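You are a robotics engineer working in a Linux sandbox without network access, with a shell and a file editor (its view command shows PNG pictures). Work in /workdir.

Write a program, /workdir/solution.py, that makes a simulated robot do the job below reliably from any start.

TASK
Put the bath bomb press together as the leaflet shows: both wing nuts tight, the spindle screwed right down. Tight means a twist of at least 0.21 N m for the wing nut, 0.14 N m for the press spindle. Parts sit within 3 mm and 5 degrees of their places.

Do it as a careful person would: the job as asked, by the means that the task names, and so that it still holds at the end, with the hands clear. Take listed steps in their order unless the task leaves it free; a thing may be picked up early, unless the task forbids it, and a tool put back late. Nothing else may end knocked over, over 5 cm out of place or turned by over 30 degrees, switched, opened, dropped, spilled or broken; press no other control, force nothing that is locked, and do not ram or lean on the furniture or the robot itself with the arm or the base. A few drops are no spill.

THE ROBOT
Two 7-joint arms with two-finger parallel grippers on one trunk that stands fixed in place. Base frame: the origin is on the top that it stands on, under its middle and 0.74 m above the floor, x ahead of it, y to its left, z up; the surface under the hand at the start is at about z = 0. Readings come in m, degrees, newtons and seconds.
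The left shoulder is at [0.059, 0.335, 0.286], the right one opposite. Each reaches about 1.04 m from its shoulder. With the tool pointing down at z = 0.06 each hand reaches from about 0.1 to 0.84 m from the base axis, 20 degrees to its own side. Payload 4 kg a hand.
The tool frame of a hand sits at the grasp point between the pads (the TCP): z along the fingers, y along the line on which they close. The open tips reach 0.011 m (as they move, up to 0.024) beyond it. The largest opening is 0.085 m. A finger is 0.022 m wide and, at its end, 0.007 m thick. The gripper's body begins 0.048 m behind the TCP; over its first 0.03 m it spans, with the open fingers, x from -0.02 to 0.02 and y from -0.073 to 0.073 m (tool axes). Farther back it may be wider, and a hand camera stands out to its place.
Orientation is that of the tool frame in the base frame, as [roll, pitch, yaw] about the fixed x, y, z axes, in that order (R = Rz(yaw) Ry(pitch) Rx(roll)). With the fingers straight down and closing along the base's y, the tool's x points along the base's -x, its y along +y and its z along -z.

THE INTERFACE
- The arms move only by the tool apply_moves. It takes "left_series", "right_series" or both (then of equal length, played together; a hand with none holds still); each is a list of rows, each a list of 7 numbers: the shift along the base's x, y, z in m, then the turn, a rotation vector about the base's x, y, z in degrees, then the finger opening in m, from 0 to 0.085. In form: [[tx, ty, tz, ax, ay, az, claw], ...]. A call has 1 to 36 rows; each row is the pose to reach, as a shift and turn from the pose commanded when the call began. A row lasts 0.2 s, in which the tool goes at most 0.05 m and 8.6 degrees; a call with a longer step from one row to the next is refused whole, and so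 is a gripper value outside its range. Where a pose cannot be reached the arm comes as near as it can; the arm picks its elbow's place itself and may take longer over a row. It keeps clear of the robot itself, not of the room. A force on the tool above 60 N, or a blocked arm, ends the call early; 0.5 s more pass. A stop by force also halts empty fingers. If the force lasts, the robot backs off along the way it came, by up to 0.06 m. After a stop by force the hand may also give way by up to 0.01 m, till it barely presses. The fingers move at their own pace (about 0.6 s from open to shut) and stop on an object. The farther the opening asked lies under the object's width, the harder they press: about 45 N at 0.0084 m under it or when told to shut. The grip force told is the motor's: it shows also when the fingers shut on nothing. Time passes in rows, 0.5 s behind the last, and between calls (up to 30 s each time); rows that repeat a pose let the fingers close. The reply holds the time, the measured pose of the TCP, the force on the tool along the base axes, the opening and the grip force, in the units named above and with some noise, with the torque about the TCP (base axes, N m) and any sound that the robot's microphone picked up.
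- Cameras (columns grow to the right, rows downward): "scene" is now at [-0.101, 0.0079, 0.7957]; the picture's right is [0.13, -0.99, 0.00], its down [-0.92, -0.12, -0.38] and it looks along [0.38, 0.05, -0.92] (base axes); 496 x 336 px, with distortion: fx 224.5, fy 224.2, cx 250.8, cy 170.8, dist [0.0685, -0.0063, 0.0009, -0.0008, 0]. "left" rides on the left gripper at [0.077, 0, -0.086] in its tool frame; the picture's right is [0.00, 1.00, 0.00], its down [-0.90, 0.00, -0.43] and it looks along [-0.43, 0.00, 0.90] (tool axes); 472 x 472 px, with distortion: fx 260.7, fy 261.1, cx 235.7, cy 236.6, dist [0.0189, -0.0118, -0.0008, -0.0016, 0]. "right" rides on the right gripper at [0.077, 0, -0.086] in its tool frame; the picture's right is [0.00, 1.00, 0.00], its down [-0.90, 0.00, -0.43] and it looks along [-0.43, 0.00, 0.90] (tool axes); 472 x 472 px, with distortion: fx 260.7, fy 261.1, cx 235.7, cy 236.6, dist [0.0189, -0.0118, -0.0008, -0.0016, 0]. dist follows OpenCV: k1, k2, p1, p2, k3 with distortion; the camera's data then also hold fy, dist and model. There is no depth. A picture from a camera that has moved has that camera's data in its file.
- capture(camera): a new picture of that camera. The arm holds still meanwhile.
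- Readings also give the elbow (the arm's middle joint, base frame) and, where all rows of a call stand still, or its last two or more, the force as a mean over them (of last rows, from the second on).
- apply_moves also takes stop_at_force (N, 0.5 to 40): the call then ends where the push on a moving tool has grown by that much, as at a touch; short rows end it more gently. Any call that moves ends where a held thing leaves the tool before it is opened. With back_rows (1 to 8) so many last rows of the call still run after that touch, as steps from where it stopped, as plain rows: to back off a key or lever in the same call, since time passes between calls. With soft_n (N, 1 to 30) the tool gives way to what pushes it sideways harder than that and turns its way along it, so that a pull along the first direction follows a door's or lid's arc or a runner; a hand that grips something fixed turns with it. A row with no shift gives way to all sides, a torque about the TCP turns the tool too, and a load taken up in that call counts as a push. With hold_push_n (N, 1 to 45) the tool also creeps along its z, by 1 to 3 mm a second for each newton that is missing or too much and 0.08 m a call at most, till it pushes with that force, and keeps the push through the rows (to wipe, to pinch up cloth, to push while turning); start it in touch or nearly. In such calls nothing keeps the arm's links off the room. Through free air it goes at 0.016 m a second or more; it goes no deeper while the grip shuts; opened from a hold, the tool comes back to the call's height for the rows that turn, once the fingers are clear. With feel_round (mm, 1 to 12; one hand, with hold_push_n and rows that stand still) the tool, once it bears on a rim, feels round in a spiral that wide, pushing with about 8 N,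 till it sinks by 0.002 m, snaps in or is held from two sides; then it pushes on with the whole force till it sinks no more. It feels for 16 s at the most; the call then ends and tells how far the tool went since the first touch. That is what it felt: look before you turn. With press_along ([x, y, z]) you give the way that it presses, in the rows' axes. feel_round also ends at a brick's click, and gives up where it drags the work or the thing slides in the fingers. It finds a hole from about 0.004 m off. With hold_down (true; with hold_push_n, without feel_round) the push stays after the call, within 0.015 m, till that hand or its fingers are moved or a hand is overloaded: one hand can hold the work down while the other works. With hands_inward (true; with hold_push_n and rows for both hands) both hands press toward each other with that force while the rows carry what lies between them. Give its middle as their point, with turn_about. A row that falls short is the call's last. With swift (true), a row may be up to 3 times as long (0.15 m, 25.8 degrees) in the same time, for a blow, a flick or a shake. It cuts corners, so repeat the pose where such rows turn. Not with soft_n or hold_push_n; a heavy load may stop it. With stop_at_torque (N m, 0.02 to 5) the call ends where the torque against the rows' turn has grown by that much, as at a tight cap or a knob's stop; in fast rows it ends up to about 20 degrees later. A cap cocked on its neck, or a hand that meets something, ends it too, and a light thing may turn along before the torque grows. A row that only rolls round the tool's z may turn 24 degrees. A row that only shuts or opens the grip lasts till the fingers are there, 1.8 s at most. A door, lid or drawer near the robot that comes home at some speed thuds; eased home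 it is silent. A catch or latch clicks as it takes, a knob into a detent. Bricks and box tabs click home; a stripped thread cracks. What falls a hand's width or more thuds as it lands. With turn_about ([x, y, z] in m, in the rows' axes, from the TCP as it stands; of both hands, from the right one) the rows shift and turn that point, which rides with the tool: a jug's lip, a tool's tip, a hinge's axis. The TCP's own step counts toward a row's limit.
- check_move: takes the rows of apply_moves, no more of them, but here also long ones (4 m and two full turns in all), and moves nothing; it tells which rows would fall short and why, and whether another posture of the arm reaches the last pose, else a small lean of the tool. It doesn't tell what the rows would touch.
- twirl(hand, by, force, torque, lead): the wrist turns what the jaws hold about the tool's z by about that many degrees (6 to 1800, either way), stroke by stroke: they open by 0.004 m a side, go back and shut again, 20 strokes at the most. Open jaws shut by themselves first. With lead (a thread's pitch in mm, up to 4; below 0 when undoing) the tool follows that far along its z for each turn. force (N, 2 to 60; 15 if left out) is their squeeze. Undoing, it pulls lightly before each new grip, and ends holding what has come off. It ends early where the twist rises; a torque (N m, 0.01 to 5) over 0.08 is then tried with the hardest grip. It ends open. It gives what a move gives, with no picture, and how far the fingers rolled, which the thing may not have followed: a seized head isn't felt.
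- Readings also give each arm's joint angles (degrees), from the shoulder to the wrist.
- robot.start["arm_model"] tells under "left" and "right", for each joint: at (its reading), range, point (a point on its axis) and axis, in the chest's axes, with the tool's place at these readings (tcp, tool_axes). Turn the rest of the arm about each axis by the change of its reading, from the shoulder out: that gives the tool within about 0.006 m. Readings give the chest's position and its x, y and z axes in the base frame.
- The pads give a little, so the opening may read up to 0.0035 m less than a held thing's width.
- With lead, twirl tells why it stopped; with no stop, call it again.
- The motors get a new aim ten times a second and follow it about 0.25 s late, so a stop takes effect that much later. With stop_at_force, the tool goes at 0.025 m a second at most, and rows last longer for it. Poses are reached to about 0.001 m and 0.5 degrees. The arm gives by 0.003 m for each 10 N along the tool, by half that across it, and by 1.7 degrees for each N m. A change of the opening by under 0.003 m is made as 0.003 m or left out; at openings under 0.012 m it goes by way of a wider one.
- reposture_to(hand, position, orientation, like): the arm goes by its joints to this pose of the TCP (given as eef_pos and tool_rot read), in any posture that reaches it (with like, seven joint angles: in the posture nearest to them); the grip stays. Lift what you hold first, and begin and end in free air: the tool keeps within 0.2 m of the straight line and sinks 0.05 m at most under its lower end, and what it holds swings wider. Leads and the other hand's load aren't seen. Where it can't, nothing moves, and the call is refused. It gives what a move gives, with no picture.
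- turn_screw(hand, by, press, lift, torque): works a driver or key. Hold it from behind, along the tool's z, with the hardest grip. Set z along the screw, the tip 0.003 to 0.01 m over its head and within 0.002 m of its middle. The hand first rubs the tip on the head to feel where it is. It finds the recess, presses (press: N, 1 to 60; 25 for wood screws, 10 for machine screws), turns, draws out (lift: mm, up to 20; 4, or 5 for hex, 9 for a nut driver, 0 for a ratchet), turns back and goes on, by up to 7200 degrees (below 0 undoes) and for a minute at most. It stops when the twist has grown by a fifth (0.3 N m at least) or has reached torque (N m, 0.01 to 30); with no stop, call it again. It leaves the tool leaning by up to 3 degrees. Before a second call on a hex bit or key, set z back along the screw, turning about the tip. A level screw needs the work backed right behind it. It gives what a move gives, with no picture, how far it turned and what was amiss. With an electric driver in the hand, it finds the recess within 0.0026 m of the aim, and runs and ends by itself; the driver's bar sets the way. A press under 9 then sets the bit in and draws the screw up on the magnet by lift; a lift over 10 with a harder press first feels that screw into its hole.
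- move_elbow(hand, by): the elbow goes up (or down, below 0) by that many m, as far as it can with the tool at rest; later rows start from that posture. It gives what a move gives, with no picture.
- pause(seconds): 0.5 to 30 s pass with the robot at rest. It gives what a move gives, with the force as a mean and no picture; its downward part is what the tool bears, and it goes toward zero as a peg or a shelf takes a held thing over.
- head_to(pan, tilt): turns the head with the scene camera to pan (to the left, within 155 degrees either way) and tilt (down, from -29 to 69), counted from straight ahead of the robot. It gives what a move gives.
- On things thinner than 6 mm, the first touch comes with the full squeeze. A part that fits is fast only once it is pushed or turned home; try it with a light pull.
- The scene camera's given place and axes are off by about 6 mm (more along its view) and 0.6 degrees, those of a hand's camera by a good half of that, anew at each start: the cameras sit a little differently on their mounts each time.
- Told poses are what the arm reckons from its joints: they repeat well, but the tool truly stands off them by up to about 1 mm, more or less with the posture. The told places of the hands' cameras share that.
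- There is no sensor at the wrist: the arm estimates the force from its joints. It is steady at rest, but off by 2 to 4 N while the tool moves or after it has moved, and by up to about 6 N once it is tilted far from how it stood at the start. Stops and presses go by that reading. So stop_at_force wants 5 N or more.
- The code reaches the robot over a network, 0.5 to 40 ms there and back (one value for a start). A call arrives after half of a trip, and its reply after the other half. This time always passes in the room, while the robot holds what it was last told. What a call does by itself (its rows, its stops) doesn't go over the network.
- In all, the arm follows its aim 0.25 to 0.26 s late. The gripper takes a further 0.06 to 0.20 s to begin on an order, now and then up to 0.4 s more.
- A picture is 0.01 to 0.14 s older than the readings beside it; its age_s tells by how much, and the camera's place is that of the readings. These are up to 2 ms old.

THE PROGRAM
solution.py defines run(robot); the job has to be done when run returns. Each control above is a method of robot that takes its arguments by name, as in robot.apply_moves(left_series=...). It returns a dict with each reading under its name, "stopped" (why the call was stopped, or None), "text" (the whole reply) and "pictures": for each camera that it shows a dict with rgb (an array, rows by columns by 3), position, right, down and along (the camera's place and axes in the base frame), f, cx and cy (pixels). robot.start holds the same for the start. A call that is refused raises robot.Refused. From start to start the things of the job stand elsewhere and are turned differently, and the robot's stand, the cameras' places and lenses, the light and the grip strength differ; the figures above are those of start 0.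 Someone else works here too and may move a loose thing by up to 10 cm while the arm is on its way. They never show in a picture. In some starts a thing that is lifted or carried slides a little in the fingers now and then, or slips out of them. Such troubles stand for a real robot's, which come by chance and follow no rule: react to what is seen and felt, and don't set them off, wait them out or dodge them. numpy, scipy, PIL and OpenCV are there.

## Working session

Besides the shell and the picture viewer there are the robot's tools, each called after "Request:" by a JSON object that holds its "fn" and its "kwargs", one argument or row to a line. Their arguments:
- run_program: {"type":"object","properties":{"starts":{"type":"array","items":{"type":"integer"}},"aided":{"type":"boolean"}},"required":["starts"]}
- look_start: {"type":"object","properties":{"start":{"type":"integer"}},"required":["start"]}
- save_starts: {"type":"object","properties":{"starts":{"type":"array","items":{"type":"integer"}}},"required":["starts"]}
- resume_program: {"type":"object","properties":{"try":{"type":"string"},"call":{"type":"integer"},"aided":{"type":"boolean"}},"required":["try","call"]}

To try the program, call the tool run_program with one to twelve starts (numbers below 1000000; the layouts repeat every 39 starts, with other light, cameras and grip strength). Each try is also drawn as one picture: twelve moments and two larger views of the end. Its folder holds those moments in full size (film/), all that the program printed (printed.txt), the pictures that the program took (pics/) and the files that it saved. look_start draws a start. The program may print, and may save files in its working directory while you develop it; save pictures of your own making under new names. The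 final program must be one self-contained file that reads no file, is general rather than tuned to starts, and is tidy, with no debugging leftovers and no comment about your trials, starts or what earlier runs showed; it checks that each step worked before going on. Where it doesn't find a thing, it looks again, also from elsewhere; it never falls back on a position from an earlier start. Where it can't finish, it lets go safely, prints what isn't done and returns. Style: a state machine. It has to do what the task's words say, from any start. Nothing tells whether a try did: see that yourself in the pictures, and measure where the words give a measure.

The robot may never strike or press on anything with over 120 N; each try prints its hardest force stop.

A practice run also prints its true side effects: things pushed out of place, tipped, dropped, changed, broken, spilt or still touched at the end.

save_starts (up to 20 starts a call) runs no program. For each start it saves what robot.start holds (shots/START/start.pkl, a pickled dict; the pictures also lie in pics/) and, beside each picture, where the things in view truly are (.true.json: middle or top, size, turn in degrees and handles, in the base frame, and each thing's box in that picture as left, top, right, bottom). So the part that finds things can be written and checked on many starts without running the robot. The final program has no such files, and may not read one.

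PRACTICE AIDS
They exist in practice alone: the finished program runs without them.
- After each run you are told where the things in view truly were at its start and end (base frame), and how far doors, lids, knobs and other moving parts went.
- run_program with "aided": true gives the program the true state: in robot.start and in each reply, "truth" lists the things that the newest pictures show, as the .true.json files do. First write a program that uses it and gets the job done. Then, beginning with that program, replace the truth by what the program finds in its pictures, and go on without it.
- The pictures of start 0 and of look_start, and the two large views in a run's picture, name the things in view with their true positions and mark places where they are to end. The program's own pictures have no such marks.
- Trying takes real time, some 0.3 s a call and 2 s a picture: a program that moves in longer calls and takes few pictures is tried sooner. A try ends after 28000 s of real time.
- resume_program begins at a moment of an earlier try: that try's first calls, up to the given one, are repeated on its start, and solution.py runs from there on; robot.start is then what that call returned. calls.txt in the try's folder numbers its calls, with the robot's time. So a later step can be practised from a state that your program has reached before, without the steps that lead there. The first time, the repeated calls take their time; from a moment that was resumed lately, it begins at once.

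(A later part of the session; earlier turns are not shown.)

```bash
cd /workdir; cat src/00_head.py src/10_geometry.py src/20_hand.py
```

```text
"""Assembles the bath bomb press."""

import copy
import functools
import itertools
import math
import typing

import cv2
import numpy as np
from scipy.spatial.transform import Rotation
# ---------------------------------------------------------------- geometry
# Lengths are in mm, angles in degrees; a pose is a 4 x 4 matrix.

X, Y, Z = np.eye(3)


def unit(v):
    return v / np.maximum(np.linalg.norm(v, axis=-1, keepdims=True), 1e-9)


def cross(a, b):
    return a[..., (1, 2, 0)] * b[..., (2, 0, 1)] - a[..., (2, 0, 1)] * b[..., (1, 2, 0)]


def turn(vector):
    return cv2.Rodrigues(np.radians(vector))[0]


def turn_of(matrix):
    return Rotation.from_matrix(matrix).as_rotvec(degrees=True)


def pose(place=(0, 0, 0), axes=None):
    result = np.eye(4)
    result[:3, 3] = place
    if axes is not None:
        result[:3, :3] = axes
    return result


def spun(vector):
    return pose(axes=turn(vector))


def inverse(p):
    return pose(-p[:3, :3].T @ p[:3, 3], p[:3, :3].T)


def carry(p, points):
    return np.asarray(points, float) @ p[:3, :3].T + p[:3, 3]


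def shifted(p, shift):
    return pose(p[:3, 3] + shift, p[:3, :3])


def apart(a, b):
    """Distance and angle between two poses."""
    return (np.linalg.norm(a[:3, 3] - b[:3, 3]),
            np.linalg.norm(turn_of(a[:3, :3] @ b[:3, :3].T)))


def between(a, b, share):
    return pose(a[:3, 3] + share * (b[:3, 3] - a[:3, 3]),
                turn(share * turn_of(b[:3, :3] @ a[:3, :3].T)) @ a[:3, :3])


def line(a, b, step, angle=8.0):
    """Poses on the straight way from a (left out) to b."""
    distance, swing = apart(a, b)
    count = max(1, math.ceil(max(distance / step, swing / angle)))
    return [between(a, b, k / count) for k in range(1, count + 1)]


def tilt_of(p):
    return math.degrees(math.acos(np.clip(p[2, 2], -1, 1)))


def yaw_of(p):
    return math.degrees(math.atan2(p[1, 0], p[0, 0]))


def wrap(angle, period=360.0):
    return (angle + period / 2) % period - period / 2


def swing_onto(a, b):
    """The least turn that takes direction a to direction b."""
    axis = cross(a, b)
    if np.linalg.norm(axis) < 1e-9 and a @ b < 0:
        return turn(180 * unit(cross(a, X if abs(a[0]) < 0.9 else Y)))
    return turn(unit(axis) * math.degrees(math.atan2(np.linalg.norm(axis), a @ b)))


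def pointing_down(yaw):
    """Tool axes with the fingers straight down and the camera on the side of yaw."""
    return turn(Z * yaw) @ np.diag([1.0, -1.0, -1.0])


def lean_and_yaw(tool):
    """A tool's axes as a yaw while pointing down, followed by a lean (a rotation vector)."""
    lean = swing_onto(-Z, tool[:3, 2])
    return turn_of(lean), yaw_of(lean.T @ tool[:3, :3])


def about(point, vector):
    """The motion that turns things about a point."""
    return pose(point) @ spun(vector) @ pose(-np.asarray(point))


class Solid:
    """A box, or a cylinder about its z (a tube if it has a bore)."""

    def __init__(self, frame, half, is_round=False, bore=0.0):
        self.frame, self.half = frame, np.asarray(half, float)
        self.is_round, self.bore = is_round, bore

    def at(self, p):
        return Solid(p @ self.frame, self.half, self.is_round, self.bore)

    def bounds(self):
        reach = np.abs(self.frame[:3, :3]) @ self.half
        return [*(self.frame[:3, 3] - reach).tolist(), *(self.frame[:3, 3] + reach).tolist()]

    def local(self, points):
        return (points - self.frame[:3, 3]) @ self.frame[:3, :3]

    def distance(self, points):
        x, y, z = np.abs(self.local(points)).T
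        if self.is_round:
            radius = np.hypot(x, y)
            gaps = [radius - self.half[0], self.bore - radius if self.bore else -1e3, z - self.half[2]]
        else:
            gaps = [x - self.half[0], y - self.half[1], z - self.half[2]]
        outside = np.sqrt(sum(np.maximum(gap, 0) ** 2 for gap in gaps))
        return outside + np.minimum(functools.reduce(np.maximum, gaps), 0)

    def hides(self, points, eye, slack=0.0):
        """Which of the points does the solid, shrunk by slack, hide from the eye?"""
        start = self.local(points)
        way = self.local(eye) - start
        way[np.abs(way) < 1e-9] = 1e-9
        half = np.maximum(self.half - slack, 0.01)
        flat = slice(2, 3) if self.is_round else slice(0, 3)
        ends = np.stack([(sign * half[flat] - start[:, flat]) / way[:, flat] for sign in (-1, 1)])
        enter, leave = np.maximum(ends.min(0).max(1), 0), np.minimum(ends.max(0).min(1), 1)
        if not self.is_round:
            return enter < leave
        a, b = (way[:, :2] ** 2).sum(1), (way[:, :2] * start[:, :2]).sum(1)

        def crossing(radius):
            root = np.sqrt(np.maximum(b * b - a * ((start[:, :2] ** 2).sum(1) - radius ** 2), 0))
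            return (-b - root) / a, (-b + root) / a

        first, last = crossing(half[0])
        enter, leave = np.maximum(enter, first), np.minimum(leave, last)
        if not self.bore:
            return enter < leave
        first, last = crossing(self.bore + slack)
        return (enter < leave) & ((enter < first) | (leave > last))

    def skin(self, spacing):
        """Points all over the surface."""
        def marks(h):
            return np.linspace(-h, h, max(2, math.ceil(2 * h / spacing) + 1))

        if self.is_round:
            radius, height = self.half[0], self.half[2]
            rings = [(radius, z) for z in marks(height)]
            rings += [(r, z) for r in np.arange(radius - spacing, self.bore, -spacing)
                      for z in (-height, height)]
            points = np.concatenate([circle(r, z, max(6, math.ceil(6.3 * r / spacing)))
                                     for r, z in rings])
        else:
            points = np.stack(np.meshgrid(*map(marks, self.half)), -1).reshape(-1, 3)
            points = points[(np.abs(points) >= self.half - 1e-6).any(1)]
        return carry(self.frame, points)


def circle(radius, z, count):
    angles = np.arange(count) * 2 * np.pi / count
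    return np.stack([radius * np.cos(angles), radius * np.sin(angles), np.full(count, z)], -1)


def box(xs, ys, zs):
    spans = np.array([xs, ys, zs], float)
    return Solid(pose(spans.mean(1)), np.abs(spans[:, 1] - spans[:, 0]) / 2)


def cylinder(radius, low, high, x=0.0, y=0.0, bore=0.0):
    return Solid(pose((x, y, (low + high) / 2)), (radius, radius, (high - low) / 2), True, bore)


def rod(a, b, radius):
    return Solid(pose((a + b) / 2, swing_onto(Z, unit(b - a))), (radius, radius, np.linalg.norm(b - a) / 2), True)


def clearance(points, solids, limit=40.0):
    """The least distance from the points to the solids, up to a limit."""
    low, high = points.min(0).tolist(), points.max(0).tolist()
    for solid in solids:
        x0, y0, z0, x1, y1, z1 = solid.bounds
        if max(x0 - high[0], y0 - high[1], z0 - high[2], low[0] - x1, low[1] - y1, low[2] - z1) < limit:
            limit = min(limit, float(solid.distance(points).min()))
    return limit
# ---------------------------------------------------------------- the robot's shape and reach

FULL_OPENING = 85.0


def tip_reach(opening):
    """How far the fingertips stand beyond the TCP."""
    return math.sqrt(57.0 ** 2 - (opening / 2 - 6) ** 2) - 32.8


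def finger_solids(opening):
    inner, tip = opening / 2, tip_reach(opening)
    spans = [((-11, 11), (inner, inner + 7.5), (tip - 38, tip)),
             ((-9, 9), (inner + 7, inner + 14), (tip - 40, tip - 7)),
             ((-20, 20), (max(inner, 5), inner + 31), (tip - 55, tip - 37)),
             ((-20, 20), (8, 62 + opening / 7), (-92, tip - 52))]
    return [box(xs, side * np.array(ys), zs) for xs, ys, zs in spans for side in (-1, 1)]


BODY_SOLIDS = [box((-20, 20), (-22, 22), (-60, -48)), box((-30, 30), (-43, 43), (-102, -58)),
               cylinder(39, -150, -100), box((62, 99), (-15, 15), (-116, -79)), box((36, 66), (-8, 8), (-124, -100)),
               box((36, 80), (-48, 48), (-162, -133)), box((-59, -36), (-19, 19), (-119, -80)),
               cylinder(46, -350, -150)]


@functools.lru_cache(maxsize=None)
def hand_skin(opening):
    """Groups of points that stand for the hand in the tool frame, each with the mm to add to its gaps.

    The pads, which are placed exactly, get a bonus; the wrist is given by its axis.
    """
    fingers = finger_solids(opening)
    return ((np.concatenate([s.skin(4.5) for s in fingers[:4]]), 3.1),
            (np.concatenate([s.skin(10) for s in fingers[4:] + BODY_SOLIDS[:2]]), 0.0),
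            (np.concatenate([s.skin(12) for s in BODY_SOLIDS[2:-1]] + [circle(46, -150, 20)]), 0.0),
            (np.linspace((0, 0, -175), (0, 0, -325), 8), -46.0))


def hand_gap(tool, opening, solids, limit=25.0):
    """How near the hand comes to the solids, up to a limit."""
    for points, bonus in hand_skin(round(opening)):
        limit = clearance(carry(tool, points), solids, limit - bonus) + bonus
    return limit


def euler_zyz(r):
    """Angles about z, y and z, of the two sets the one whose last is nearer to 0."""
    first, last = math.atan2(r[1, 2], r[0, 2]), math.atan2(r[2, 1], -r[2, 0])
    angles = np.degrees([first, math.acos(np.clip(r[2, 2], -1, 1)), last])
    return angles if abs(angles[2]) <= 90 else wrap(angles * [1, -1, 1] + [180, 0, 180])


class Chain:
    """An arm's kinematics: three joints at the shoulder, an elbow, three at the wrist."""

    def __init__(self, model, chest):
        self.points, self.axes = [], []
        moved = chest
        for point, axis, angle in zip(model["point"], model["axis"], model["at"]):
            point, axis = 1000 * np.array(point), unit(np.array(axis))
            self.points.append(carry(moved, point))
            self.axes.append(moved[:3, :3] @ axis)
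            moved = moved @ pose(point) @ spun(-angle * axis) @ pose(-point)
        self.stretched = moved @ pose(1000 * np.array(model["tcp"]), np.array(model["tool_axes"]).T)
        self.limits = np.array(model["range"], float)
        self.signs = np.sign(np.sum(self.axes, axis=1))
        self.shoulder = np.array([*self.points[0][:2], self.points[1][2]])
        self.upper = self.points[3][2] - self.points[1][2]
        self.fore = self.points[5][2] - self.points[3][2]
        self.hand = self.stretched[2, 3] - self.points[5][2]

    def solve(self, tool):
        """Joint angles and the forearm's ends, with the elbow at its top; None if out of reach."""
        wrist = tool[:3, 3] - self.hand * tool[:3, 2]
        span = np.linalg.norm(wrist - self.shoulder)
        along = (wrist - self.shoulder) / span
        foot = (self.upper ** 2 - self.fore ** 2 + span ** 2) / (2 * span)
        if foot >= self.upper:
            return None
        elbow = self.shoulder + along * foot + unit(Z - along * along[2]) * math.sqrt(self.upper ** 2 - foot ** 2)
        upper, fore = unit(elbow - self.shoulder), unit(wrist - elbow)
        hinge = unit(cross(upper, fore))
        at_shoulder = np.stack([cross(hinge, upper), hinge, upper], 1)
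        at_elbow = np.stack([cross(hinge, fore), hinge, fore], 1)
        at_wrist = at_elbow.T @ tool[:3, :3] @ self.stretched[:3, :3].T
        bend = math.degrees(math.acos(np.clip(upper @ fore, -1, 1)))
        joints = np.r_[euler_zyz(at_shoulder), bend, -euler_zyz(at_wrist.T)[::-1]]
        return joints * self.signs, elbow, wrist

    def slack(self, joints):
        """Degrees left to the nearest end of a joint's range, or to a straight elbow or wrist."""
        room = np.minimum(joints - self.limits[:, 0], self.limits[:, 1] - joints)
        return min(*room[:6], room[6] / 2, joints[3] - 20, joints[5] - 8)
```

```bash
cd /workdir; cat src/30_vision.py src/32_mount.py src/34_search.py
```

```text
# ---------------------------------------------------------------- pictures and model fitting

def ramp(value, low, high):
    return np.clip((value - low) / (high - low), 0, 1)


def sample(image, pixels):
    """The image's values at the pixels, between pixel centres too."""
    flat = pixels.reshape(-1, 2).astype(np.float32)
    count = len(flat)
    flat = np.resize(flat, (count // 1024 + 1, 1024, 2))
    values = cv2.remap(image, flat, None, cv2.INTER_LINEAR, borderMode=cv2.BORDER_REPLICATE)
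    return values.reshape(-1, *image.shape[2:])[:count].reshape(*pixels.shape[:-1], *image.shape[2:])


def told_camera(picture):
    return pose(1000 * np.array(picture["position"]),
                np.array([picture["right"], picture["down"], picture["along"]]).T)


def white_of(picture):
    """The colour of the bare table, which fills most of the picture's middle."""
    height, width = picture["rgb"].shape[:2]
    pixels = picture["rgb"][height // 6:height * 5 // 6, width // 6:width * 5 // 6]
    pixels = pixels.reshape(-1, 3).astype(float) + 1
    pixels = pixels[pixels.sum(1) > np.median(pixels.sum(1))]
    tints = pixels / pixels.sum(1, keepdims=True)
    plain = np.abs(tints - np.median(tints, 0)).sum(1)
    return np.median(pixels[plain <= np.median(plain)], 0)


def hue_map(rgb, name):
    red, green, blue = cv2.split(cv2.GaussianBlur(rgb, (0, 0), 0.6))
    light = (red + green + blue) / 3
    warm = (red - blue) / (red + blue + 0.06)
    golden = (green - blue) / (green + blue + 0.05)
    grey = ramp(np.abs(warm), 0.24, 0.12)
    if name == "teal":
        return ramp((green + blue - 2 * red) / (green + blue + 2 * red + 0.12), 0.08, 0.2)
    if name == "yellow":
        return ramp(golden, 0.28, 0.4) * ramp(warm, 0.2, 0.3)
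    if name == "brass":
        around = cv2.medianBlur((255 * np.clip(golden, 0.1, 0.24)).astype(np.uint8), 41) / np.float32(255)
        return ramp(golden - around, 0.04, 0.14) * ramp(warm, 0.15, 0.25)
    if name == "wood":
        return ramp(warm, 0.10, 0.18) * ramp(golden, 0.42, 0.32)
    if name == "dark":
        return grey * ramp(light, 0.52, 0.38)
    if name == "wire":
        speckle = np.sqrt(np.abs(cv2.cornerMinEigenVal(rgb.mean(-1), 7))) / (light + 0.2)
        return ramp(np.abs(warm), 0.3, 0.18) * ramp(speckle, 0.008, 0.025)
    return grey * ramp(light, 0.15, 0.3)


class View:
    """A white-balanced picture with its camera's pose and the solids that block it."""

    def __init__(self, picture, camera, white, blinds=()):
        self.camera, self.eye, self.blinds = camera, camera[:3, 3], list(blinds)
        self.focal = np.array([picture["f"], picture.get("fy", picture["f"])])
        self.centre = np.array([picture["cx"], picture["cy"]])
        self.lens = np.array(picture.get("dist", np.zeros(5)), float)
        self.hues = {}
        self.size = np.array(picture["rgb"].shape[1::-1])
        self.rgb = cv2.GaussianBlur((picture["rgb"] / white).astype(np.float32), (0, 0), 0.6)

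    def moved(self, motion):
        """The same view in another frame."""
        other = copy.copy(self)
        other.camera = motion @ self.camera
        other.eye, other.blinds = other.camera[:3, 3], [solid.at(motion) for solid in self.blinds]
        return other

    def project(self, points):
        local = (points - self.eye) @ self.camera[:3, :3]
        depth = np.maximum(local[..., 2], 1.0)
        u, v = (np.clip(local[..., k] / depth, -1.6, 1.6) for k in (0, 1))
        k1, k2, p1, p2 = self.lens[:4]
        square = u * u + v * v
        gain = 1 + square * (k1 + k2 * square)
        return np.stack([u * gain + 2 * p1 * u * v + p2 * (square + 2 * u * u),
                         v * gain + 2 * p2 * u * v + p1 * (square + 2 * v * v)], -1) * self.focal + self.centre

    def within(self, pixels, border=3):
        return ((pixels > border) & (pixels < self.size - 1 - border)).all(-1)

    def unblocked(self):
        """A mask of the pixels that the blinds leave free."""
        mask = np.ones(self.size[::-1], np.uint8)
        for solid in self.blinds:
            cv2.fillConvexPoly(mask, cv2.convexHull(self.project(solid.skin(15)).astype(np.int32)), 0)
        return cv2.erode(mask, np.ones((7, 7)))

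    def free(self, pixels):
        return self.within(pixels) & (sample(self.unblocked, pixels) > 0)

    def across(self, points, tangents):
        """The pixels of edge points and the picture's directions across the edges there."""
        pixels = self.project(points)
        along = unit(self.project(points + 0.2 * tangents) - pixels)
        return pixels, np.stack([along[..., 1], -along[..., 0]], -1)

    def hue(self, name):
        """How much each pixel looks like a kind of surface, from 0 to 1."""
        if name not in self.hues:
            self.hues[name] = hue_map(self.rgb, name)
        return self.hues[name]

    def edge_near(self, pixels, normals, reach, hue):
        """For each pixel the offset along its normal to the likeliest edge, and that edge's clarity."""
        offsets = np.arange(-reach - 2, reach + 2.01, 0.5)
        lines = pixels[:, None] + normals[:, None] * offsets[:, None]
        side = normals[:, None, ::-1] * [1, -1]
        profile = sum(sample(self.rgb, lines + k * side) for k in (-1, 0, 1)) / 3
        slope = np.linalg.norm(profile[:, 3:-1] - profile[:, 1:-3], axis=-1)
        clarity = slope[:, 2:-2] / (profile[:, 4:-4].mean(-1) + 0.25)
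        merit = np.sqrt(clarity) * np.exp(-0.5 * (offsets[4:-4] / reach) ** 2)
        if hue in ("teal", "yellow", "brass", "dark"):
            member = sample(self.hue(hue), lines)
            merit *= 0.4 + np.abs(member[:, 8:] - member[:, :-8])
        merit *= (slope[:, 2:-2] >= slope[:, 1:-3]) & (slope[:, 2:-2] > slope[:, 3:-1])
        rows, best = np.arange(len(pixels)), merit.argmax(1)
        a, b, c = (slope[rows, best + k] for k in (1, 2, 3))
        offset = offsets[best + 4] + np.clip(0.25 * (a - c) / np.minimum(a - 2 * b + c, -1e-6), -0.5, 0.5)
        return offset, np.where(merit[rows, best] > 0, ramp(clarity[rows, best], 0.04, 0.14), 0)


# An edge sample is a row of seven: point, tangent and a radius. With a radius, the point
# lies on a cylinder's axis and stands for its outline on one side, as a camera sees it.

def stroke(corners, spacing=4.0):
    rows = []
    for a, b in itertools.pairwise(np.asarray(corners, float)):
        count = max(1, round(np.linalg.norm(b - a) / spacing))
        rows += [[*(a + (b - a) * (k + 0.5) / count), *unit(b - a), 0] for k in range(count)]
    return np.array(rows)


def rim(radius, z, x=0.0, y=0.0, spacing=3.0):
    points = circle(radius, z, max(14, round(6.3 * radius / spacing)))
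    return np.c_[points + [x, y, 0], cross(Z, points) / radius, np.zeros(len(points))]


def flanks(radius, low, high, x=0.0, y=0.0, spacing=3.0):
    axis = stroke([(x, y, low), (x, y, high)], spacing)[:, :6]
    return np.concatenate([np.c_[axis, np.full(len(axis), side * radius)] for side in (-1, 1)])


def oblong(half_x, half_y, z, x=0.0, y=0.0, spacing=5.0):
    signs = [(-1, -1), (1, -1), (1, 1), (-1, 1), (-1, -1)]
    return stroke([(x + a * half_x, y + b * half_y, z) for a, b in signs], spacing)


class Shape:
    """A thing's solids, the edges that show in a picture, its colour and points that have it."""

    def __init__(self, solids, edges, hue=None, marks=()):
        self.solids, self.edges = solids, np.concatenate(edges)
        self.hue, self.marks = hue, np.array(marks, float)

    def at(self, p):
        return [solid.at(p) for solid in self.solids]

    def skin(self):
        return np.concatenate([solid.skin(np.clip(solid.half.max() / 4, 2, 6)) for solid in self.solids])

    def middle(self):
        bounds = np.array([solid.bounds for solid in self.solids])
        return (bounds[:, :3].min(0) + bounds[:, 3:].max(0)) / 2

    def plan(self, p, most=60):
        """Points and tangents of the level edges that show from above."""
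        points, tangents = carry(p, self.edges[:, :3]), self.edges[:, 3:6] @ p[:3, :3].T
        points += self.edges[:, 6:] * unit(cross(tangents, Z))
        seen = np.abs(tangents[:, 2]) < 0.6
        for solid in self.at(p):
            seen[seen] = solid.distance(points[seen] + 3 * Z) > 0.3
        keep = np.unique(np.linspace(0, seen.sum() - 1, most).astype(int))
        return points[seen][keep], tangents[seen][keep]

    def colour_match(self, p, views, others=()):
        """How well the views show the shape's hue at its marks."""
        marks, values = carry(p, self.marks), [np.zeros(1)]
        for view in views:
            seen = view.free(view.project(marks))
            for solid in others:
                seen[seen] = ~solid.hides(marks[seen], view.eye)
            values.append(sample(view.hue(self.hue), view.project(marks))[seen])
        return float(np.concatenate(values).mean())

    def outline(self, p, view, others=()):
        """Points and tangents of the edges that the view shows of the shape at pose p."""
        points, tangents = carry(p, self.edges[:, :3]), self.edges[:, 3:6] @ p[:3, :3].T
        radius = self.edges[:, 6:]
        toward = view.eye - points
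        toward -= tangents * (toward * tangents).sum(1, keepdims=True)
        lean = np.abs(radius) / np.maximum(np.linalg.norm(toward, axis=1, keepdims=True), 1e-6)
        points = points + np.abs(radius) * np.minimum(lean, 1) * unit(toward)
        points += radius * np.sqrt(np.maximum(1 - lean ** 2, 0)) * cross(tangents, unit(toward))
        seen = (lean[:, 0] < 0.7) & view.within(view.project(points))
        seen &= np.linalg.norm(cross(tangents, unit(view.eye - points)), axis=1) > 0.2
        for solids, slack in ((self.at(p), 0.35), (view.blinds, -1.0), (others, 0.35)):
            for solid in solids:
                seen[seen] = ~solid.hides(points[seen], view.eye, slack)
        return points[seen], tangents[seen]


class Fit(typing.NamedTuple):
    pose: np.ndarray
    support: float
    count: int


def pixel_rates(view, points, normals, centre):
    """How the points' pixels move along the normals with a shift and a turn about the centre."""
    pixels = view.project(points)
    shift = np.stack([((view.project(points + 0.1 * axis) - pixels) * normals).sum(1) / 0.1
                      for axis in (X, Y, Z)], 1)
    return np.c_[shift, np.radians(cross(points - centre, shift))]


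def fit(shape, start, views, spread, reaches=(6, 4, 2.5, 1.5, 1.5), others=(), axes=None, prior=None):
    """Draws a shape's edges onto the pictures' edges.

    spread tells how far the pose may stray from the prior: three shifts and three turns,
    along the given axes. The fit's support is the share of the edges that were found.
    """
    prior = start if prior is None else prior
    frame = np.kron(np.eye(2), np.eye(3) if axes is None else axes)
    stiffness = frame @ np.diag(1 / np.square(spread)) @ frame.T
    p, support, count = start, 0.0, 0
    for reach in reaches:
        rates, offsets, clarity = [], [], []
        for view in views:
            points, tangents = shape.outline(p, view, others)
            if len(points):
                pixels, normals = view.across(points, tangents)
                offset, clear = view.edge_near(pixels, normals, reach, shape.hue)
                rates.append(pixel_rates(view, points, normals, p[:3, 3]))
                offsets.append(offset)
                clarity.append(clear)
        if not rates:
            return Fit(p, 0.0, 0)
        rates, offsets, clarity = map(np.concatenate, (rates, offsets, clarity))
        strayed = np.r_[p[:3, 3] - prior[:3, 3], turn_of(p[:3, :3] @ prior[:3, :3].T)]
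        change = np.zeros(6)
        for scale in (reach, reach / 2, reach / 3, reach / 3):
            weights = clarity / (1 + ((offsets - rates @ change) / scale) ** 2) / scale ** 2 / 4
            change = np.linalg.solve(rates.T @ (weights[:, None] * rates) + stiffness,
                                     rates.T @ (weights * offsets) - stiffness @ strayed)
        p = pose(p[:3, 3] + change[:3], turn(change[3:]) @ p[:3, :3])
        support = float(np.mean(clarity * np.exp(-0.5 * ((offsets - rates @ change) / 0.6) ** 2)))
        count = len(offsets)
    return Fit(p, support, count)
# ---------------------------------------------------------------- a hand camera's true place

# Stretches of one open finger's outline in the tool frame, with the finger on their right.
FINGER_OUTLINE = np.array([
    [(-3.41, 42.6, 10.26), (7.31, 42.6, 10.26)], [(-10.44, 42.6, -23.65), (-10.41, 42.6, 4.85)],
    [(10.41, 44.14, 8.19), (10.38, 50.19, 8.32)], [(10.56, 8.99, -49.12), (10.45, 15.78, -49.08)],
    [(10.62, 2.08, -50.72), (10.56, 8.14, -49.06)], [(8.24, 16.18, -50.47), (8.42, 18.74, -51.61)],
    [(8.29, 19.15, -51.75), (8.55, 21, -53.16)], [(8.67, 21.35, -53.6), (8.46, 22.72, -54.81)],
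    [(7.57, 55.85, -10.9), (7.61, 55.9, -18.91)], [(11.65, 52.4, -28.02), (12.93, 53.59, -30.61)],
    [(12.89, 55.33, -33.15), (11.33, 57.32, -35.43)]])


def true_mount(pictures, told):
    """The camera's pose in the tool frame, from the open fingers' outline in its pictures."""
    shares = (np.arange(8)[:, None, None] + 0.5) / 8
    points = (FINGER_OUTLINE[:, 0] * (1 - shares) + FINGER_OUTLINE[:, 1] * shares).reshape(-1, 3)
    tangents = np.tile(unit(FINGER_OUTLINE[:, 1] - FINGER_OUTLINE[:, 0]), (8, 1))
    points, tangents = np.r_[points, points * [1, -1, 1]], np.r_[tangents, tangents * [-1, 1, -1]]
    view = View(pictures[0], told, np.ones(3))
    light = np.mean([cv2.GaussianBlur(p["rgb"].mean(2).astype(np.float32), (0, 0), 0.6) for p in pictures], 0)

    normals = view.across(points, tangents)[1]
    shifts = np.stack(np.meshgrid(*np.linspace(-1, 1, 25) * [[10], [9], [14]]), -1).reshape(-1, 3)
    pixels = view.project(points[::2] + shifts[:, None])
    smooth = cv2.GaussianBlur(np.log(light + 10), (0, 0), 1.5)
    steps = sample(smooth, pixels + 2.5 * normals[::2]) - sample(smooth, pixels - 2.5 * normals[::2])
    hand = pose(shifts[np.clip(steps, -0.5, 0.5).sum(1).argmax()])

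    for reach in (5, 3, 2, 2, 2):
        moved = carry(hand, points)
        pixels, normals = view.across(moved, tangents @ hand[:3, :3].T)
        offsets = np.arange(-reach - 1, reach + 1.01, 0.25)
        lines = pixels[:, None] + normals[:, None] * offsets[:, None]
        profile = sum(sample(light, lines + k * normals[:, None, ::-1] * [1, -1]) for k in (-1, 0, 1)) / 3
        slope = profile[:, 8:] - profile[:, :-8]
        rows, best = np.arange(len(points)), np.clip(slope.argmax(1), 2, slope.shape[1] - 3)
        a, b, c = (slope[rows, best + k] for k in (-2, 0, 2))
        found = offsets[best + 4] + np.clip(0.25 * (a - c) / np.minimum(a - 2 * b + c, -1e-6), -0.5, 0.5)
        clear = (b > 8) & view.within(pixels) & (np.abs(found) < reach - 0.5)
        rates, change = pixel_rates(view, moved, normals, view.eye), np.zeros(6)
        stiffness = np.diag([0.01, 0.01, 0.01, 8, 8, 8])
        for scale in (reach / 2, reach / 4, reach / 6, reach / 6):
            weights = clear / (scale ** 2 + (found - rates @ change) ** 2)
            change = np.linalg.solve(rates.T @ (weights[:, None] * rates) + stiffness, rates.T @ (weights * found)
                                     - stiffness @ np.r_[0, 0, 0, turn_of(hand[:3, :3])])
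        hand = pose(view.eye + change[:3], turn(change[3:])) @ pose(-view.eye) @ hand
    return inverse(hand) @ told, float(np.mean(clear & (np.abs(found - rates @ change) < 0.6)))
# ---------------------------------------------------------------- searching the table

class Search:
    """What several views show on level planes over a stretch of the table.

    A thing's edges and colour agree between the views only on the planes where they truly lie.
    """

    CELL, LEVEL, BORDER = 2.0, 4.0, 20

    def __init__(self, views, low, high, screens):
        self.views, self.screens = views, screens
        self.corner = np.array(low, float) - self.CELL * self.BORDER
        coarse = np.ceil(((np.array(high) - low) / self.CELL + 2 * self.BORDER) / 4).astype(int)
        self.shape = tuple(4 * coarse)
        steps = [self.corner[k] + self.CELL * (4 * np.arange(coarse[k]) + 1.5) for k in (0, 1)]
        self.lattice = np.stack(np.meshgrid(*steps, [0.0], indexing="ij"), -1)[:, :, 0]
        self.planes = {}

    def plane(self, level, hue):
        """A hue on one plane; for no hue the edges, as a vector at twice their normal's angle."""
        if (level, hue) not in self.planes:
            total, weights = 0.0, 0.4
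            points = self.lattice + Z * level * self.LEVEL
            for view in self.views:
                pixels = view.project(points)
                weight = view.free(pixels) * ramp(unit(view.eye - points)[..., 2], 0.55, 0.85)
                for solid in self.screens:
                    weight[weight > 0] *= ~solid.hides(points[weight > 0], view.eye)
                pixels, weight = (cv2.resize(a.astype(np.float32), self.shape[::-1]) for a in (pixels, weight))
                image = cv2.remap(view.hue(hue) if hue else view.rgb, pixels, None, cv2.INTER_LINEAR)
                total = total + weight * (image if hue else self.edge_field(image))
                weights = weights + weight
            self.planes[level, hue] = np.round(127 * total / weights).astype(np.int8)
        return self.planes[level, hue]

    @staticmethod
    def edge_field(image):
        def mean(a):
            return cv2.transform(a, np.full((1, 3), 1 / 3))

        dx, dy = cv2.Sobel(image, -1, 0, 1, scale=0.25), cv2.Sobel(image, -1, 1, 0, scale=0.25)
        xx, yy, xy = mean(dx * dx), mean(dy * dy), mean(dx * dy)
        strength = xx + yy + (0.09 * (mean(image) + 0.25)) ** 2
        return np.stack([cv2.GaussianBlur(a / strength, (0, 0), 0.8) for a in (xx - yy, 2 * xy)])

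    def gather(self, cells, points, hue):
        """The planes' values under the points, set off from each cell."""
        offsets = np.round(points[:, :2] / self.CELL).astype(int) @ [self.shape[1], 1]
        for offset, height in zip(offsets, points[:, 2]):
            plane = self.plane(round(height / self.LEVEL), hue)
            yield plane.reshape(*plane.shape[:-2], -1).take(cells + offset, axis=-1, mode="clip")

    def likely_cells(self, shape, p):
        """Every other cell round which the shape's hue shows, and some edge."""
        marks = carry(p, shape.marks)
        level = round(marks[:, 2].mean() / self.LEVEL)
        spread = max(2.0, np.abs(marks[:, :2]).mean() / self.CELL)
        coloured = cv2.GaussianBlur(self.plane(level, shape.hue).astype(np.float32), (0, 0), spread)
        busy = cv2.GaussianBlur(np.hypot(*self.plane(level, None).astype(np.float32)), (0, 0), spread)
        likely = np.zeros(self.shape, bool)
        inner = (slice(self.BORDER, -self.BORDER, 2),) * 2
        likely[inner] = ((coloured > 6) & (busy > 4))[inner]
        return np.flatnonzero(likely)

    def guesses(self, shape, rests, count, taken):
        """The likeliest poses of a shape that rests in one of the ways, outside the taken solids."""
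        centre = shape.marks.mean(0)
        rests = [shifted(p, -carry(p, centre) * [1, 1, 0]) for p in rests]
        cells = functools.reduce(np.union1d, (self.likely_cells(shape, p) for p in (rests[0], rests[-1])))
        places = self.corner + self.CELL * np.stack(np.unravel_index(cells, self.shape), 1)
        for solid in taken:
            vacant = solid.distance(np.c_[places, np.full(len(cells), carry(rests[0], centre)[2])]) > 3
            cells, places = cells[vacant], places[vacant]
        best, which = np.zeros(len(cells)), np.zeros(len(cells), int)
        for index, p in enumerate(rests):
            points, tangents = shape.plan(p)
            double = 2 * np.arctan2(tangents[:, 1], tangents[:, 0])
            wanted = -np.stack([np.cos(double), np.sin(double)], 1).astype(np.float32)
            edges = sum(w @ values for w, values in zip(wanted, self.gather(cells, points, None)))
            colour = sum(v.astype(np.float32) for v in self.gather(cells, carry(p, shape.marks), shape.hue))
            score = np.maximum(edges / len(points) + 10, 0) * colour / len(shape.marks)
            which[score > best] = index
            best = np.maximum(best, score)
        found = []
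        while len(found) < count and best.any():
            top = best.argmax()
            found.append(shifted(rests[which[top]], [*places[top], 0]))
            best[np.linalg.norm(places - places[top], axis=1) < 18] = 0
        return found
```

```bash
cd /workdir; cat src/40_things.py src/45_parts.py src/50_arm.py
```

```text
# ---------------------------------------------------------------- the things of the job

def drum(radius, low, high, x=0.0, y=0.0, spacing=3.0):
    """The edges of a cylinder."""
    return np.concatenate([rim(radius, low, x, y, spacing), rim(radius, high, x, y, spacing),
                           flanks(radius, low, high, x, y, spacing)])


def along_z(low, high, count, x=0.0, y=0.0):
    return np.linspace((x, y, low), (x, y, high), count)


def patch(xs, ys, z):
    return [(x, y, z) for x in xs for y in ys]


POSTS = (-70.0, 70.0)
PLATE_TOP, PIN_TOP, SHOULDER, STUD_TOP = 14.0, 42.0, 143.0, 169.0
BOARD_TOP, RAIL_TOP, BLOCK_TOP, PEG_TOP = 8.0, 20.0, 42.0, 36.0
BLOCK, SPRING_PEGS, NUT_PEGS = (65.0, 63.0), ((0.0, 45.0), (-75.0, 45.0)), ((-85.0, 63.0), (-20.0, 63.0))

BASE = Shape(
    [box((-95, 95), (-55, 55), (0, PLATE_TOP)), cylinder(4, PLATE_TOP, PIN_TOP),
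     *(cylinder(6, PLATE_TOP, SHOULDER, x) for x in POSTS),
     *(cylinder(3, SHOULDER, STUD_TOP, x) for x in POSTS)],
    [oblong(95, 55, PLATE_TOP), flanks(4, 17, 39, spacing=2),
     *(flanks(5.9, 20, 139, x, spacing=5) for x in POSTS), *(rim(5.6, 142.6, x) for x in POSTS),
     *(flanks(2.9, 146, 166, x, spacing=1.5) for x in POSTS)],
    "teal", patch((-85, -40, 40, 85), (-44, -20, 20, 44), PLATE_TOP))

BOARD_MARKS = patch((-110, -55, 0, 55, 110), (-80, 0, 80), BOARD_TOP)
DIE_BOARD = Shape(
    [box((-120, 120), (-90, 90), (0, BOARD_TOP)), *(cylinder(5, BOARD_TOP, PEG_TOP, *at) for at in SPRING_PEGS)],
    [oblong(120, 90, BOARD_TOP, spacing=8)], "wood", BOARD_MARKS)
BAR_BOARD = Shape(
    [box((-120, 120), (-90, 90), (0, BOARD_TOP)),
     *(box((x - 5, x + 5), (-87, 32), (BOARD_TOP, RAIL_TOP)) for x in (-45, 45)),
     *(cylinder(2.5, BOARD_TOP, 17, *at) for at in NUT_PEGS),
     box((BLOCK[0] - 18, BLOCK[0] + 18), (BLOCK[1] - 18, BLOCK[1] + 18), (BOARD_TOP, BLOCK_TOP))],
    [oblong(120, 90, BOARD_TOP, spacing=10), oblong(18, 18, BLOCK_TOP, *BLOCK, spacing=3),
     rim(6.8, BLOCK_TOP, *BLOCK, spacing=1.5)], "wood", BOARD_MARKS)

BLOCK_FACE = Shape(BAR_BOARD.solids[-1:], [oblong(18, 18, BLOCK_TOP, *BLOCK, spacing=2), rim(6.8, BLOCK_TOP, *BLOCK, 1.2)],
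                   "wood", patch((BLOCK[0] - 12, BLOCK[0] + 12), (BLOCK[1] - 12, BLOCK[1] + 12), BLOCK_TOP))

SHEET = pose((0, -97, 0), turn(X * 60.5))
LEAFLET = Shape(
    [box((-210, 210), (0, 303), (-6, 0)).at(SHEET), box((-210, 210), (45, 97), (0, 250))],
    [stroke(carry(SHEET, corners), 8) for corners in (
        [(-210, 100, 0), (-210, 3, 0), (210, 3, 0), (210, 100, 0)],
        [(106, 25, 0), (198, 25, 0), (198, 77, 0), (106, 77, 0), (106, 25, 0)])],
    "teal", carry(SHEET, patch((115, 135, 170, 190), (32, 70), 0) + patch((-168, -135, -68, -35, 28, 72), (30,), 0)
                  + patch((-170, -70, 30, 130), (120,), 0)))

RING = Shape([cylinder(29, 0, 14, bore=5.2)], [drum(28.9, 0, 14), rim(5.4, 14, spacing=1.5)],
             "dark", np.r_[circle(14, 13, 5), circle(24, 13, 10)])
LOWER_DIE = Shape([cylinder(24, 0, 38)], [drum(24, 0, 38), rim(22.5, 38)],
                  "steel", np.r_[circle(9, 38, 4), circle(19, 38, 8)])
SLEEVE = Shape([cylinder(28, 0, 62, bore=25)], [drum(27.9, 0, 62), rim(25.3, 62), rim(25.3, 0)],
               "yellow", np.r_[circle(26, 31, 10), circle(26, 54, 10)])
UPPER_DIE = Shape([cylinder(24, 0, 29), cylinder(9, 29, 48)],
                  [drum(23.9, 0, 29), rim(8.8, 47.5, spacing=1.3), flanks(9, 31, 46, spacing=1.3)],
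                  "steel", np.r_[circle(4, 48, 3), circle(17, 29, 8)])
SPRING = Shape([cylinder(10, 0, 102, bore=7.5)], [flanks(9.6, 2, 100), rim(10, 1), rim(10, 101, spacing=1.5),
                                                  rim(8, 101, spacing=1.5)],
               "wire", along_z(8, 96, 12))
PLATEN = Shape([box((-85, 85), (-20, 20), (0, 8))],
               [oblong(85, 19.9, 8), oblong(85, 19.9, 0, spacing=10), *(rim(6.65, 8, x, spacing=1.5) for x in POSTS)],
               "steel", patch((-55, -28, 0, 28, 55), (-12, 12), 8))
CROSS_BAR = Shape([box((-85, 85), (-15, 15), (0, 14)), cylinder(12, 14, 18)],
                  [oblong(85, 14.9, 14), oblong(85, 14.9, 0, spacing=10), rim(12, 17.8, spacing=2),
                   rim(6.25, 18, spacing=1.5), *(rim(3.4, 14, x, spacing=1.1) for x in POSTS)],
                  "teal", patch((-80, -55, -40, -25, 25, 40, 55, 80), (-7, 7), 11))

WING = [(7, 2.7), (11.5, 5), (14.5, 8), (16.3, 11.5), (16.6, 14.5), (16, 17.5), (14.3, 19.3), (12, 19.6),
        (9.7, 18.3), (8.2, 14.7), (6.3, 9.5)]
WING_NUT = Shape(
    [cylinder(7, 0, 9.4),
     *(box((-3.6, 3.6), (-1.5, 1.5), (-7.5, 7.5)).at(pose((side * 11.4, 0, 11.7), turn(Y * side * 18)))
       for side in (-1, 1))],
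    [drum(7, 0, 9.4, spacing=1.5), rim(3, 9.4),
     *(stroke([(side * x, y, z) for x, z in WING], 1.8) for side in (-1, 1) for y in (-1.3, 1.3))],
    "brass", [(side * x, 0, z) for x, z in ((3, 3), (4, 7), (10, 7), (12, 11), (13, 16)) for side in (-1, 1)])

LOBES = circle(19, 0, 6)[:, :2]
STAR = [(21.3 + 2.7 * math.cos(6 * a)) * np.array([math.cos(a), math.sin(a)]) for a in np.radians(range(0, 361, 6))]
SPINDLE = Shape(
    [cylinder(5.8, 0, 60), cylinder(10, 32, 37), cylinder(18.4, 60, 76), *(cylinder(4.6, 60, 76, *at) for at in LOBES)],
    [flanks(5.6, 4, 31, spacing=2), rim(4, 0), drum(10, 32, 37), flanks(6, 38, 59, spacing=2),
     *(stroke([(*at, z) for at in STAR]) for z in (60.3, 75.7)), *(flanks(5, 61, 75, *at) for at in LOBES)],
    "dark", np.r_[circle(8, 70, 3), circle(17, 69, 6)])
class Grip(typing.NamedTuple):
    """The pads take a part on both sides of a point of its axis."""
    height: float
    width: float
    yaws: tuple
    depth: float  # how far the fingertips reach past that point
    spare: float  # and how much of that may be given up

    def tool(self, yaw, pitch):
        """The tool's pose in the part's frame."""
        return (pose(Z * self.height, turn(Z * yaw) @ turn(Y * pitch) @ pointing_down(0))
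                @ pose(Z * (self.depth - tip_reach(self.width))))


class Kind(typing.NamedTuple):
    """A kind of part and how it goes into the press; heights are of its foot over the base's."""
    shape: Shape
    grips: tuple
    entry: float  # where it first meets the press
    seat: float
    period: float = 0.0  # the turn after which it looks the same, 0 if it is round
    flips: bool = False  # whether it is the same upside down
    usual: tuple = ((0, 0),)  # tilt and roll of the ways in which it is likely to lie
    fallen: tuple = ()  # and of those after a fall
    floors: tuple = (0.0, BOARD_TOP)
    twist: float = 0.0  # N m that make a threaded part tight


ALL_ROUND = tuple(range(0, 360, 20))
ON_AN_EDGE = ((0, 0), (13, 0))
KINDS = {
    "riser ring": Kind(RING, (Grip(7, 58, ALL_ROUND, 5, 6),), PIN_TOP, 14, flips=True,
                       usual=ON_AN_EDGE, fallen=((30, 0), (90, 0))),
    "lower die": Kind(LOWER_DIE, (Grip(21, 48, ALL_ROUND, 13, 7),), PIN_TOP, 28,
                      usual=ON_AN_EDGE, fallen=((90, 0), (180, 0))),
    "sleeve": Kind(SLEEVE, (Grip(44, 56, ALL_ROUND, 15, 9),), 66, 28, flips=True,
                   usual=ON_AN_EDGE, fallen=((90, 0),)),
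    "upper die": Kind(UPPER_DIE, (Grip(40, 18, ALL_ROUND, 8.5, 6), Grip(16, 48, ALL_ROUND, 10, 6)), 90, 66,
                      usual=ON_AN_EDGE, fallen=((90, 0), (130, 0), (180, 0))),
    "spring": Kind(SPRING, (Grip(94, 20, ALL_ROUND, 4, 2),), STUD_TOP, 14, flips=True, fallen=((90, 0),)),
    "platen": Kind(PLATEN, (Grip(4, 40, (0, 180), 10, 10),), STUD_TOP, 116, 180, flips=True,
                   floors=(RAIL_TOP, 0.0)),
    "cross bar": Kind(CROSS_BAR, (Grip(7, 30, (0, 180), 11, 9),), STUD_TOP, SHOULDER, 180,
                      floors=(RAIL_TOP, 0.0)),
    "wing nut": Kind(WING_NUT, (Grip(5, 14, (0, 180), 3, 2), Grip(14, 33, (90, 270), 7, 6.3)),
                     STUD_TOP, 157, 180, usual=((0, 0), (90, 0), (90, 15), (90, -15)), twist=0.21),
    "spindle": Kind(SPINDLE, (Grip(68, 41, tuple(range(0, 360, 60)), 13, 9),
                              Grip(68, 48, tuple(range(30, 360, 60)), 13, 8)),
                    161, 129, 60, usual=((0, 0), (90, 0), (76, 0)), fallen=((180, 0), (90, 30), (76, 30)),
                    twist=0.14)}

# The leaflet's steps: the part and its place along the base.
STEPS = (("riser ring", 0.0), ("lower die", 0.0), ("sleeve", 0.0), ("upper die", 0.0),
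         *(("spring", x) for x in POSTS), ("platen", 0.0), ("cross bar", 0.0),
         *(("wing nut", x) for x in POSTS), ("spindle", 0.0))


def rests(shape, ways, floors, period):
    """Poses in which a shape rests on the floors, turned in steps that the search can tell apart."""
    step = np.clip(400 / np.abs(shape.skin[:, :2]).max(), 3.0, 15.0)
    poses = []
    for tilt, roll in ways:
        lying = spun(X * tilt) @ spun(Z * roll)
        low = carry(lying, shape.skin)[:, 2].min()
        yaws = np.arange(0, 360, 45 if 0 < tilt < 45 else min(step, 10)) if tilt % 180 else np.arange(0, period or 1, step)
        poses += [shifted(spun(Z * yaw) @ lying, Z * (floor - low)) for yaw in yaws for floor in floors]
    return poses
# ---------------------------------------------------------------- moving an arm

JOINT_SLACK = 3.0


class Setback(Exception):
    """A step did not go as it should; the state machine looks again and retries."""


def rows_of(poses, start, opening):
    """Rows for the poses; their turns go on past a half turn without a jump."""
    rows, last = [], np.zeros(3)
    for p in poses:
        vector = turn_of(p[:3, :3] @ start[:3, :3].T)
        last = min(vector, vector - 360 * unit(vector), key=lambda v: np.linalg.norm(v - last))
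        rows.append([*((p[:3, 3] - start[:3, 3]) / 1000).tolist(), *last.tolist(), opening / 1000])
    return rows


def paced(corners, step):
    """The way through the corners as rows no longer than step."""
    fine = [p for pair in itertools.pairwise(corners) for p in line(*pair, step / 4, 2.0)]
    kept = [corners[0]]
    for here, after in itertools.pairwise(fine):
        distance, swing = apart(after, kept[-1])
        if distance > step or swing > 8.0:
            kept.append(here)
    return [*kept[1:], corners[-1]]


class Arm:
    def __init__(self, rig, side):
        self.rig, self.side = rig, side
        start = rig.robot.start
        chest = pose(1000 * np.array(start["chest position"]), np.array(start["chest axes"]).T)
        self.chain = Chain(start["arm_model"][side], chest)
        self.outward = 1.0 if side == "left" else -1.0
        self.home = pose((300, self.outward * 540, 330), pointing_down(self.outward * 50))
        self.opening = FULL_OPENING
        self.mount = self.white = None

    def reading(self, name):
        return np.array(self.rig.readings[f"{self.side}_{name}"], float)

    @property
    def pose(self):
        axes = Rotation.from_euler("xyz", self.reading("tool_rot"), degrees=True).as_matrix()
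        return pose(1000 * self.reading("eef_pos"), axes)

    @property
    def width(self):
        return 1000 * float(self.reading("gripper_width"))

    @property
    def solids(self):
        tool, elbow = self.pose, 1000 * self.reading("elbow")
        wrist = tool[:3, 3] - self.chain.hand * tool[:3, 2]
        hand = [solid.at(tool) for solid in finger_solids(self.width) + BODY_SOLIDS]
        return [*hand, rod(wrist, elbow, 55), rod(elbow, self.chain.shoulder, 55)]

    def snap(self):
        return self.rig.robot.capture(camera=self.side)["pictures"][self.side], self.pose, self.width

    def calibrate(self, snaps):
        """Learns the camera's place and colour cast from pictures taken with the fingers open."""
        pictures = [picture for picture, _, _ in snaps]
        self.mount, seen = true_mount(pictures, inverse(snaps[0][1]) @ told_camera(pictures[0]))
        self.white = np.median([white_of(picture) for picture in pictures], 0)
        return seen > 0.5

    def view(self, snap=None):
        picture, tool, width = snap or self.snap()
        blinds = [solid.at(tool) for solid in finger_solids(width) + BODY_SOLIDS[:2]]
        return View(picture, tool @ self.mount, self.white, blinds)

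    def play(self, poses, **options):
        """Goes through the poses, one a row; tells why it stopped, if it did."""
        aim = self.pose
        while poses:
            rows = rows_of(poses[:36], aim, self.opening)
            stopped = self.rig.call("apply_moves", **{self.side + "_series": rows}, **options)
            if stopped:
                return stopped
            aim, poses = poses[:36][-1], poses[36:]
        return None

    def move(self, goal, step=20.0, **options):
        return self.play(line(self.pose, goal, step), **options)

    def settle(self, goal):
        """Takes up the small error that a move leaves."""
        for _ in range(3):
            distance, swing = apart(self.pose, goal)
            if (distance < 0.25 and swing < 0.2) or self.play([*line(self.pose, goal, 8.0), goal]):
                return

    def set_opening(self, opening):
        self.opening = float(np.clip(opening, 0, FULL_OPENING))
        self.play([self.pose])

    def can_play(self, poses):
        every = math.ceil(len(poses) / 36)
        rows = rows_of(poses[::-1][::every][::-1], self.pose, self.opening)
        try:
            reply = self.rig.robot.check_move(**{self.side + "_series": rows})
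        except self.rig.robot.Refused:
            return False
        return "short" not in reply["text"]

    def slack(self, tools, solids=()):
        """The degrees that the joints have to spare on the way through the poses; below 0 if none."""
        least, last = 90.0, None
        for tool in tools:
            solved = self.chain.solve(tool)
            if solved is None or (last is not None and np.abs(solved[0] - last).max() > 120):
                return -1.0
            last, elbow, wrist = solved
            least = min(least, self.chain.slack(last) - JOINT_SLACK)
            if least < 0 or clearance(np.linspace(elbow, wrist, 8), solids, 70) < 60:
                return -1.0
        return least

    def swings(self, goal):
        """The turns about the vertical that take the hand to the goal within its last joint's range."""
        start = self.pose
        bearings = [math.degrees(math.atan2(*(p[:3, 3] - self.chain.hand * p[:3, 2] - self.chain.shoulder)[1::-1]))
                    for p in (start, goal)]
        joint_now, last_joint = (-self.chain.signs[6] * joints[6]
                                 for joints in (self.reading("joint angles"), self.chain.solve(goal)[0]))
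        likely = wrap(bearings[1] - bearings[0]) + last_joint - joint_now
        swing = likely + wrap(lean_and_yaw(goal)[1] - lean_and_yaw(start)[1] - likely)
        return [swing] if abs(last_joint) < 135 else [swing, swing - math.copysign(360, last_joint)]

    def routes(self, goal, swing, solids, load):
        """Clear ways to the goal, lowest first: up, across and down."""
        opening = max(self.opening, self.width)

        def gap(tool):
            hand = hand_gap(tool, opening, solids)
            return hand if load is None else min(hand, clearance(carry(tool, load), solids, 25) + 8)

        start = self.pose
        (lean, yaw), (last_lean, _) = lean_and_yaw(start), lean_and_yaw(goal)
        shares = np.linspace(0, 1, 2 + int((abs(swing) + np.linalg.norm(last_lean - lean)) / 20))
        axes = [turn(lean + share * (last_lean - lean)) @ pointing_down(yaw + share * swing) for share in shares]
        margin = min(18.0, gap(start) - 1.5, gap(goal) - 1.5)
        for height in np.arange(min(start[2, 3], goal[2, 3]), 460, 30):
            a, b = (p[:3, 3] + Z * max(0, height - p[2, 3]) for p in (start, goal))
            corners = [start, *(pose(a + share * (b - a), r) for share, r in zip(shares, axes)), goal]
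            way = paced(corners, 14.0)
            ends = [min(apart(p, start)[0], apart(p, goal)[0]) for p in way]
            if all(gap(p) >= min(18.0, max(margin, end / 6)) for p, end in zip(way, ends)):
                yield corners

    def travel(self, goal, solids, then=(), load=None):
        """Goes round the solids to the goal, in a posture that also serves the poses after it."""
        if self.chain.solve(goal) is None:
            raise Setback(f"the {self.side} arm cannot reach its goal")
        choices = (itertools.islice(self.routes(goal, swing, solids, load), 0, 9, 2) for swing in self.swings(goal))
        for corners in itertools.chain.from_iterable(choices):
            way = paced(corners, 40.0 if load is None else 28.0)
            if self.can_play([*way, *then]):
                self.play(way)
                break
        else:
            self.detour(goal, solids, then, load)
        distance, swing = apart(self.pose, goal)
        if distance > 5 or swing > 3:
            raise Setback(f"the {self.side} arm did not arrive")
        sag = self.chain.solve(goal)[1][2] - 1000 * self.reading("elbow")[2]
        if sag > 15:
            self.rig.call("move_elbow", hand=self.side, by=sag / 1000)

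    def detour(self, goal, solids, then, load):
        """Changes the posture high above the work, then comes down to the goal."""
        a, b = (shifted(p, Z * max(0, 360 - p[2, 3])) for p in (self.pose, goal))
        solved = self.chain.solve(b)
        if solved is None or self.move(a):
            return
        angles = Rotation.from_matrix(b[:3, :3]).as_euler("xyz", degrees=True)
        try:
            self.rig.call("reposture_to", hand=self.side, position=(b[:3, 3] / 1000).tolist(),
                          orientation=angles.tolist(), like=solved[0].tolist())
        except self.rig.robot.Refused:
            return
        way = line(self.pose, goal, 28.0)
        if self.can_play([*way, *then]):
            self.play(way)


class Rig:
    """The robot, with its newest readings."""

    def __init__(self, robot):
        self.robot, self.readings = robot, robot.start
        self.arms = (Arm(self, "left"), Arm(self, "right"))

    def other(self, arm):
        return self.arms[arm is self.arms[0]]

    def call(self, name, **arguments):
        self.readings = getattr(self.robot, name)(**arguments)
        return self.readings["stopped"]
```

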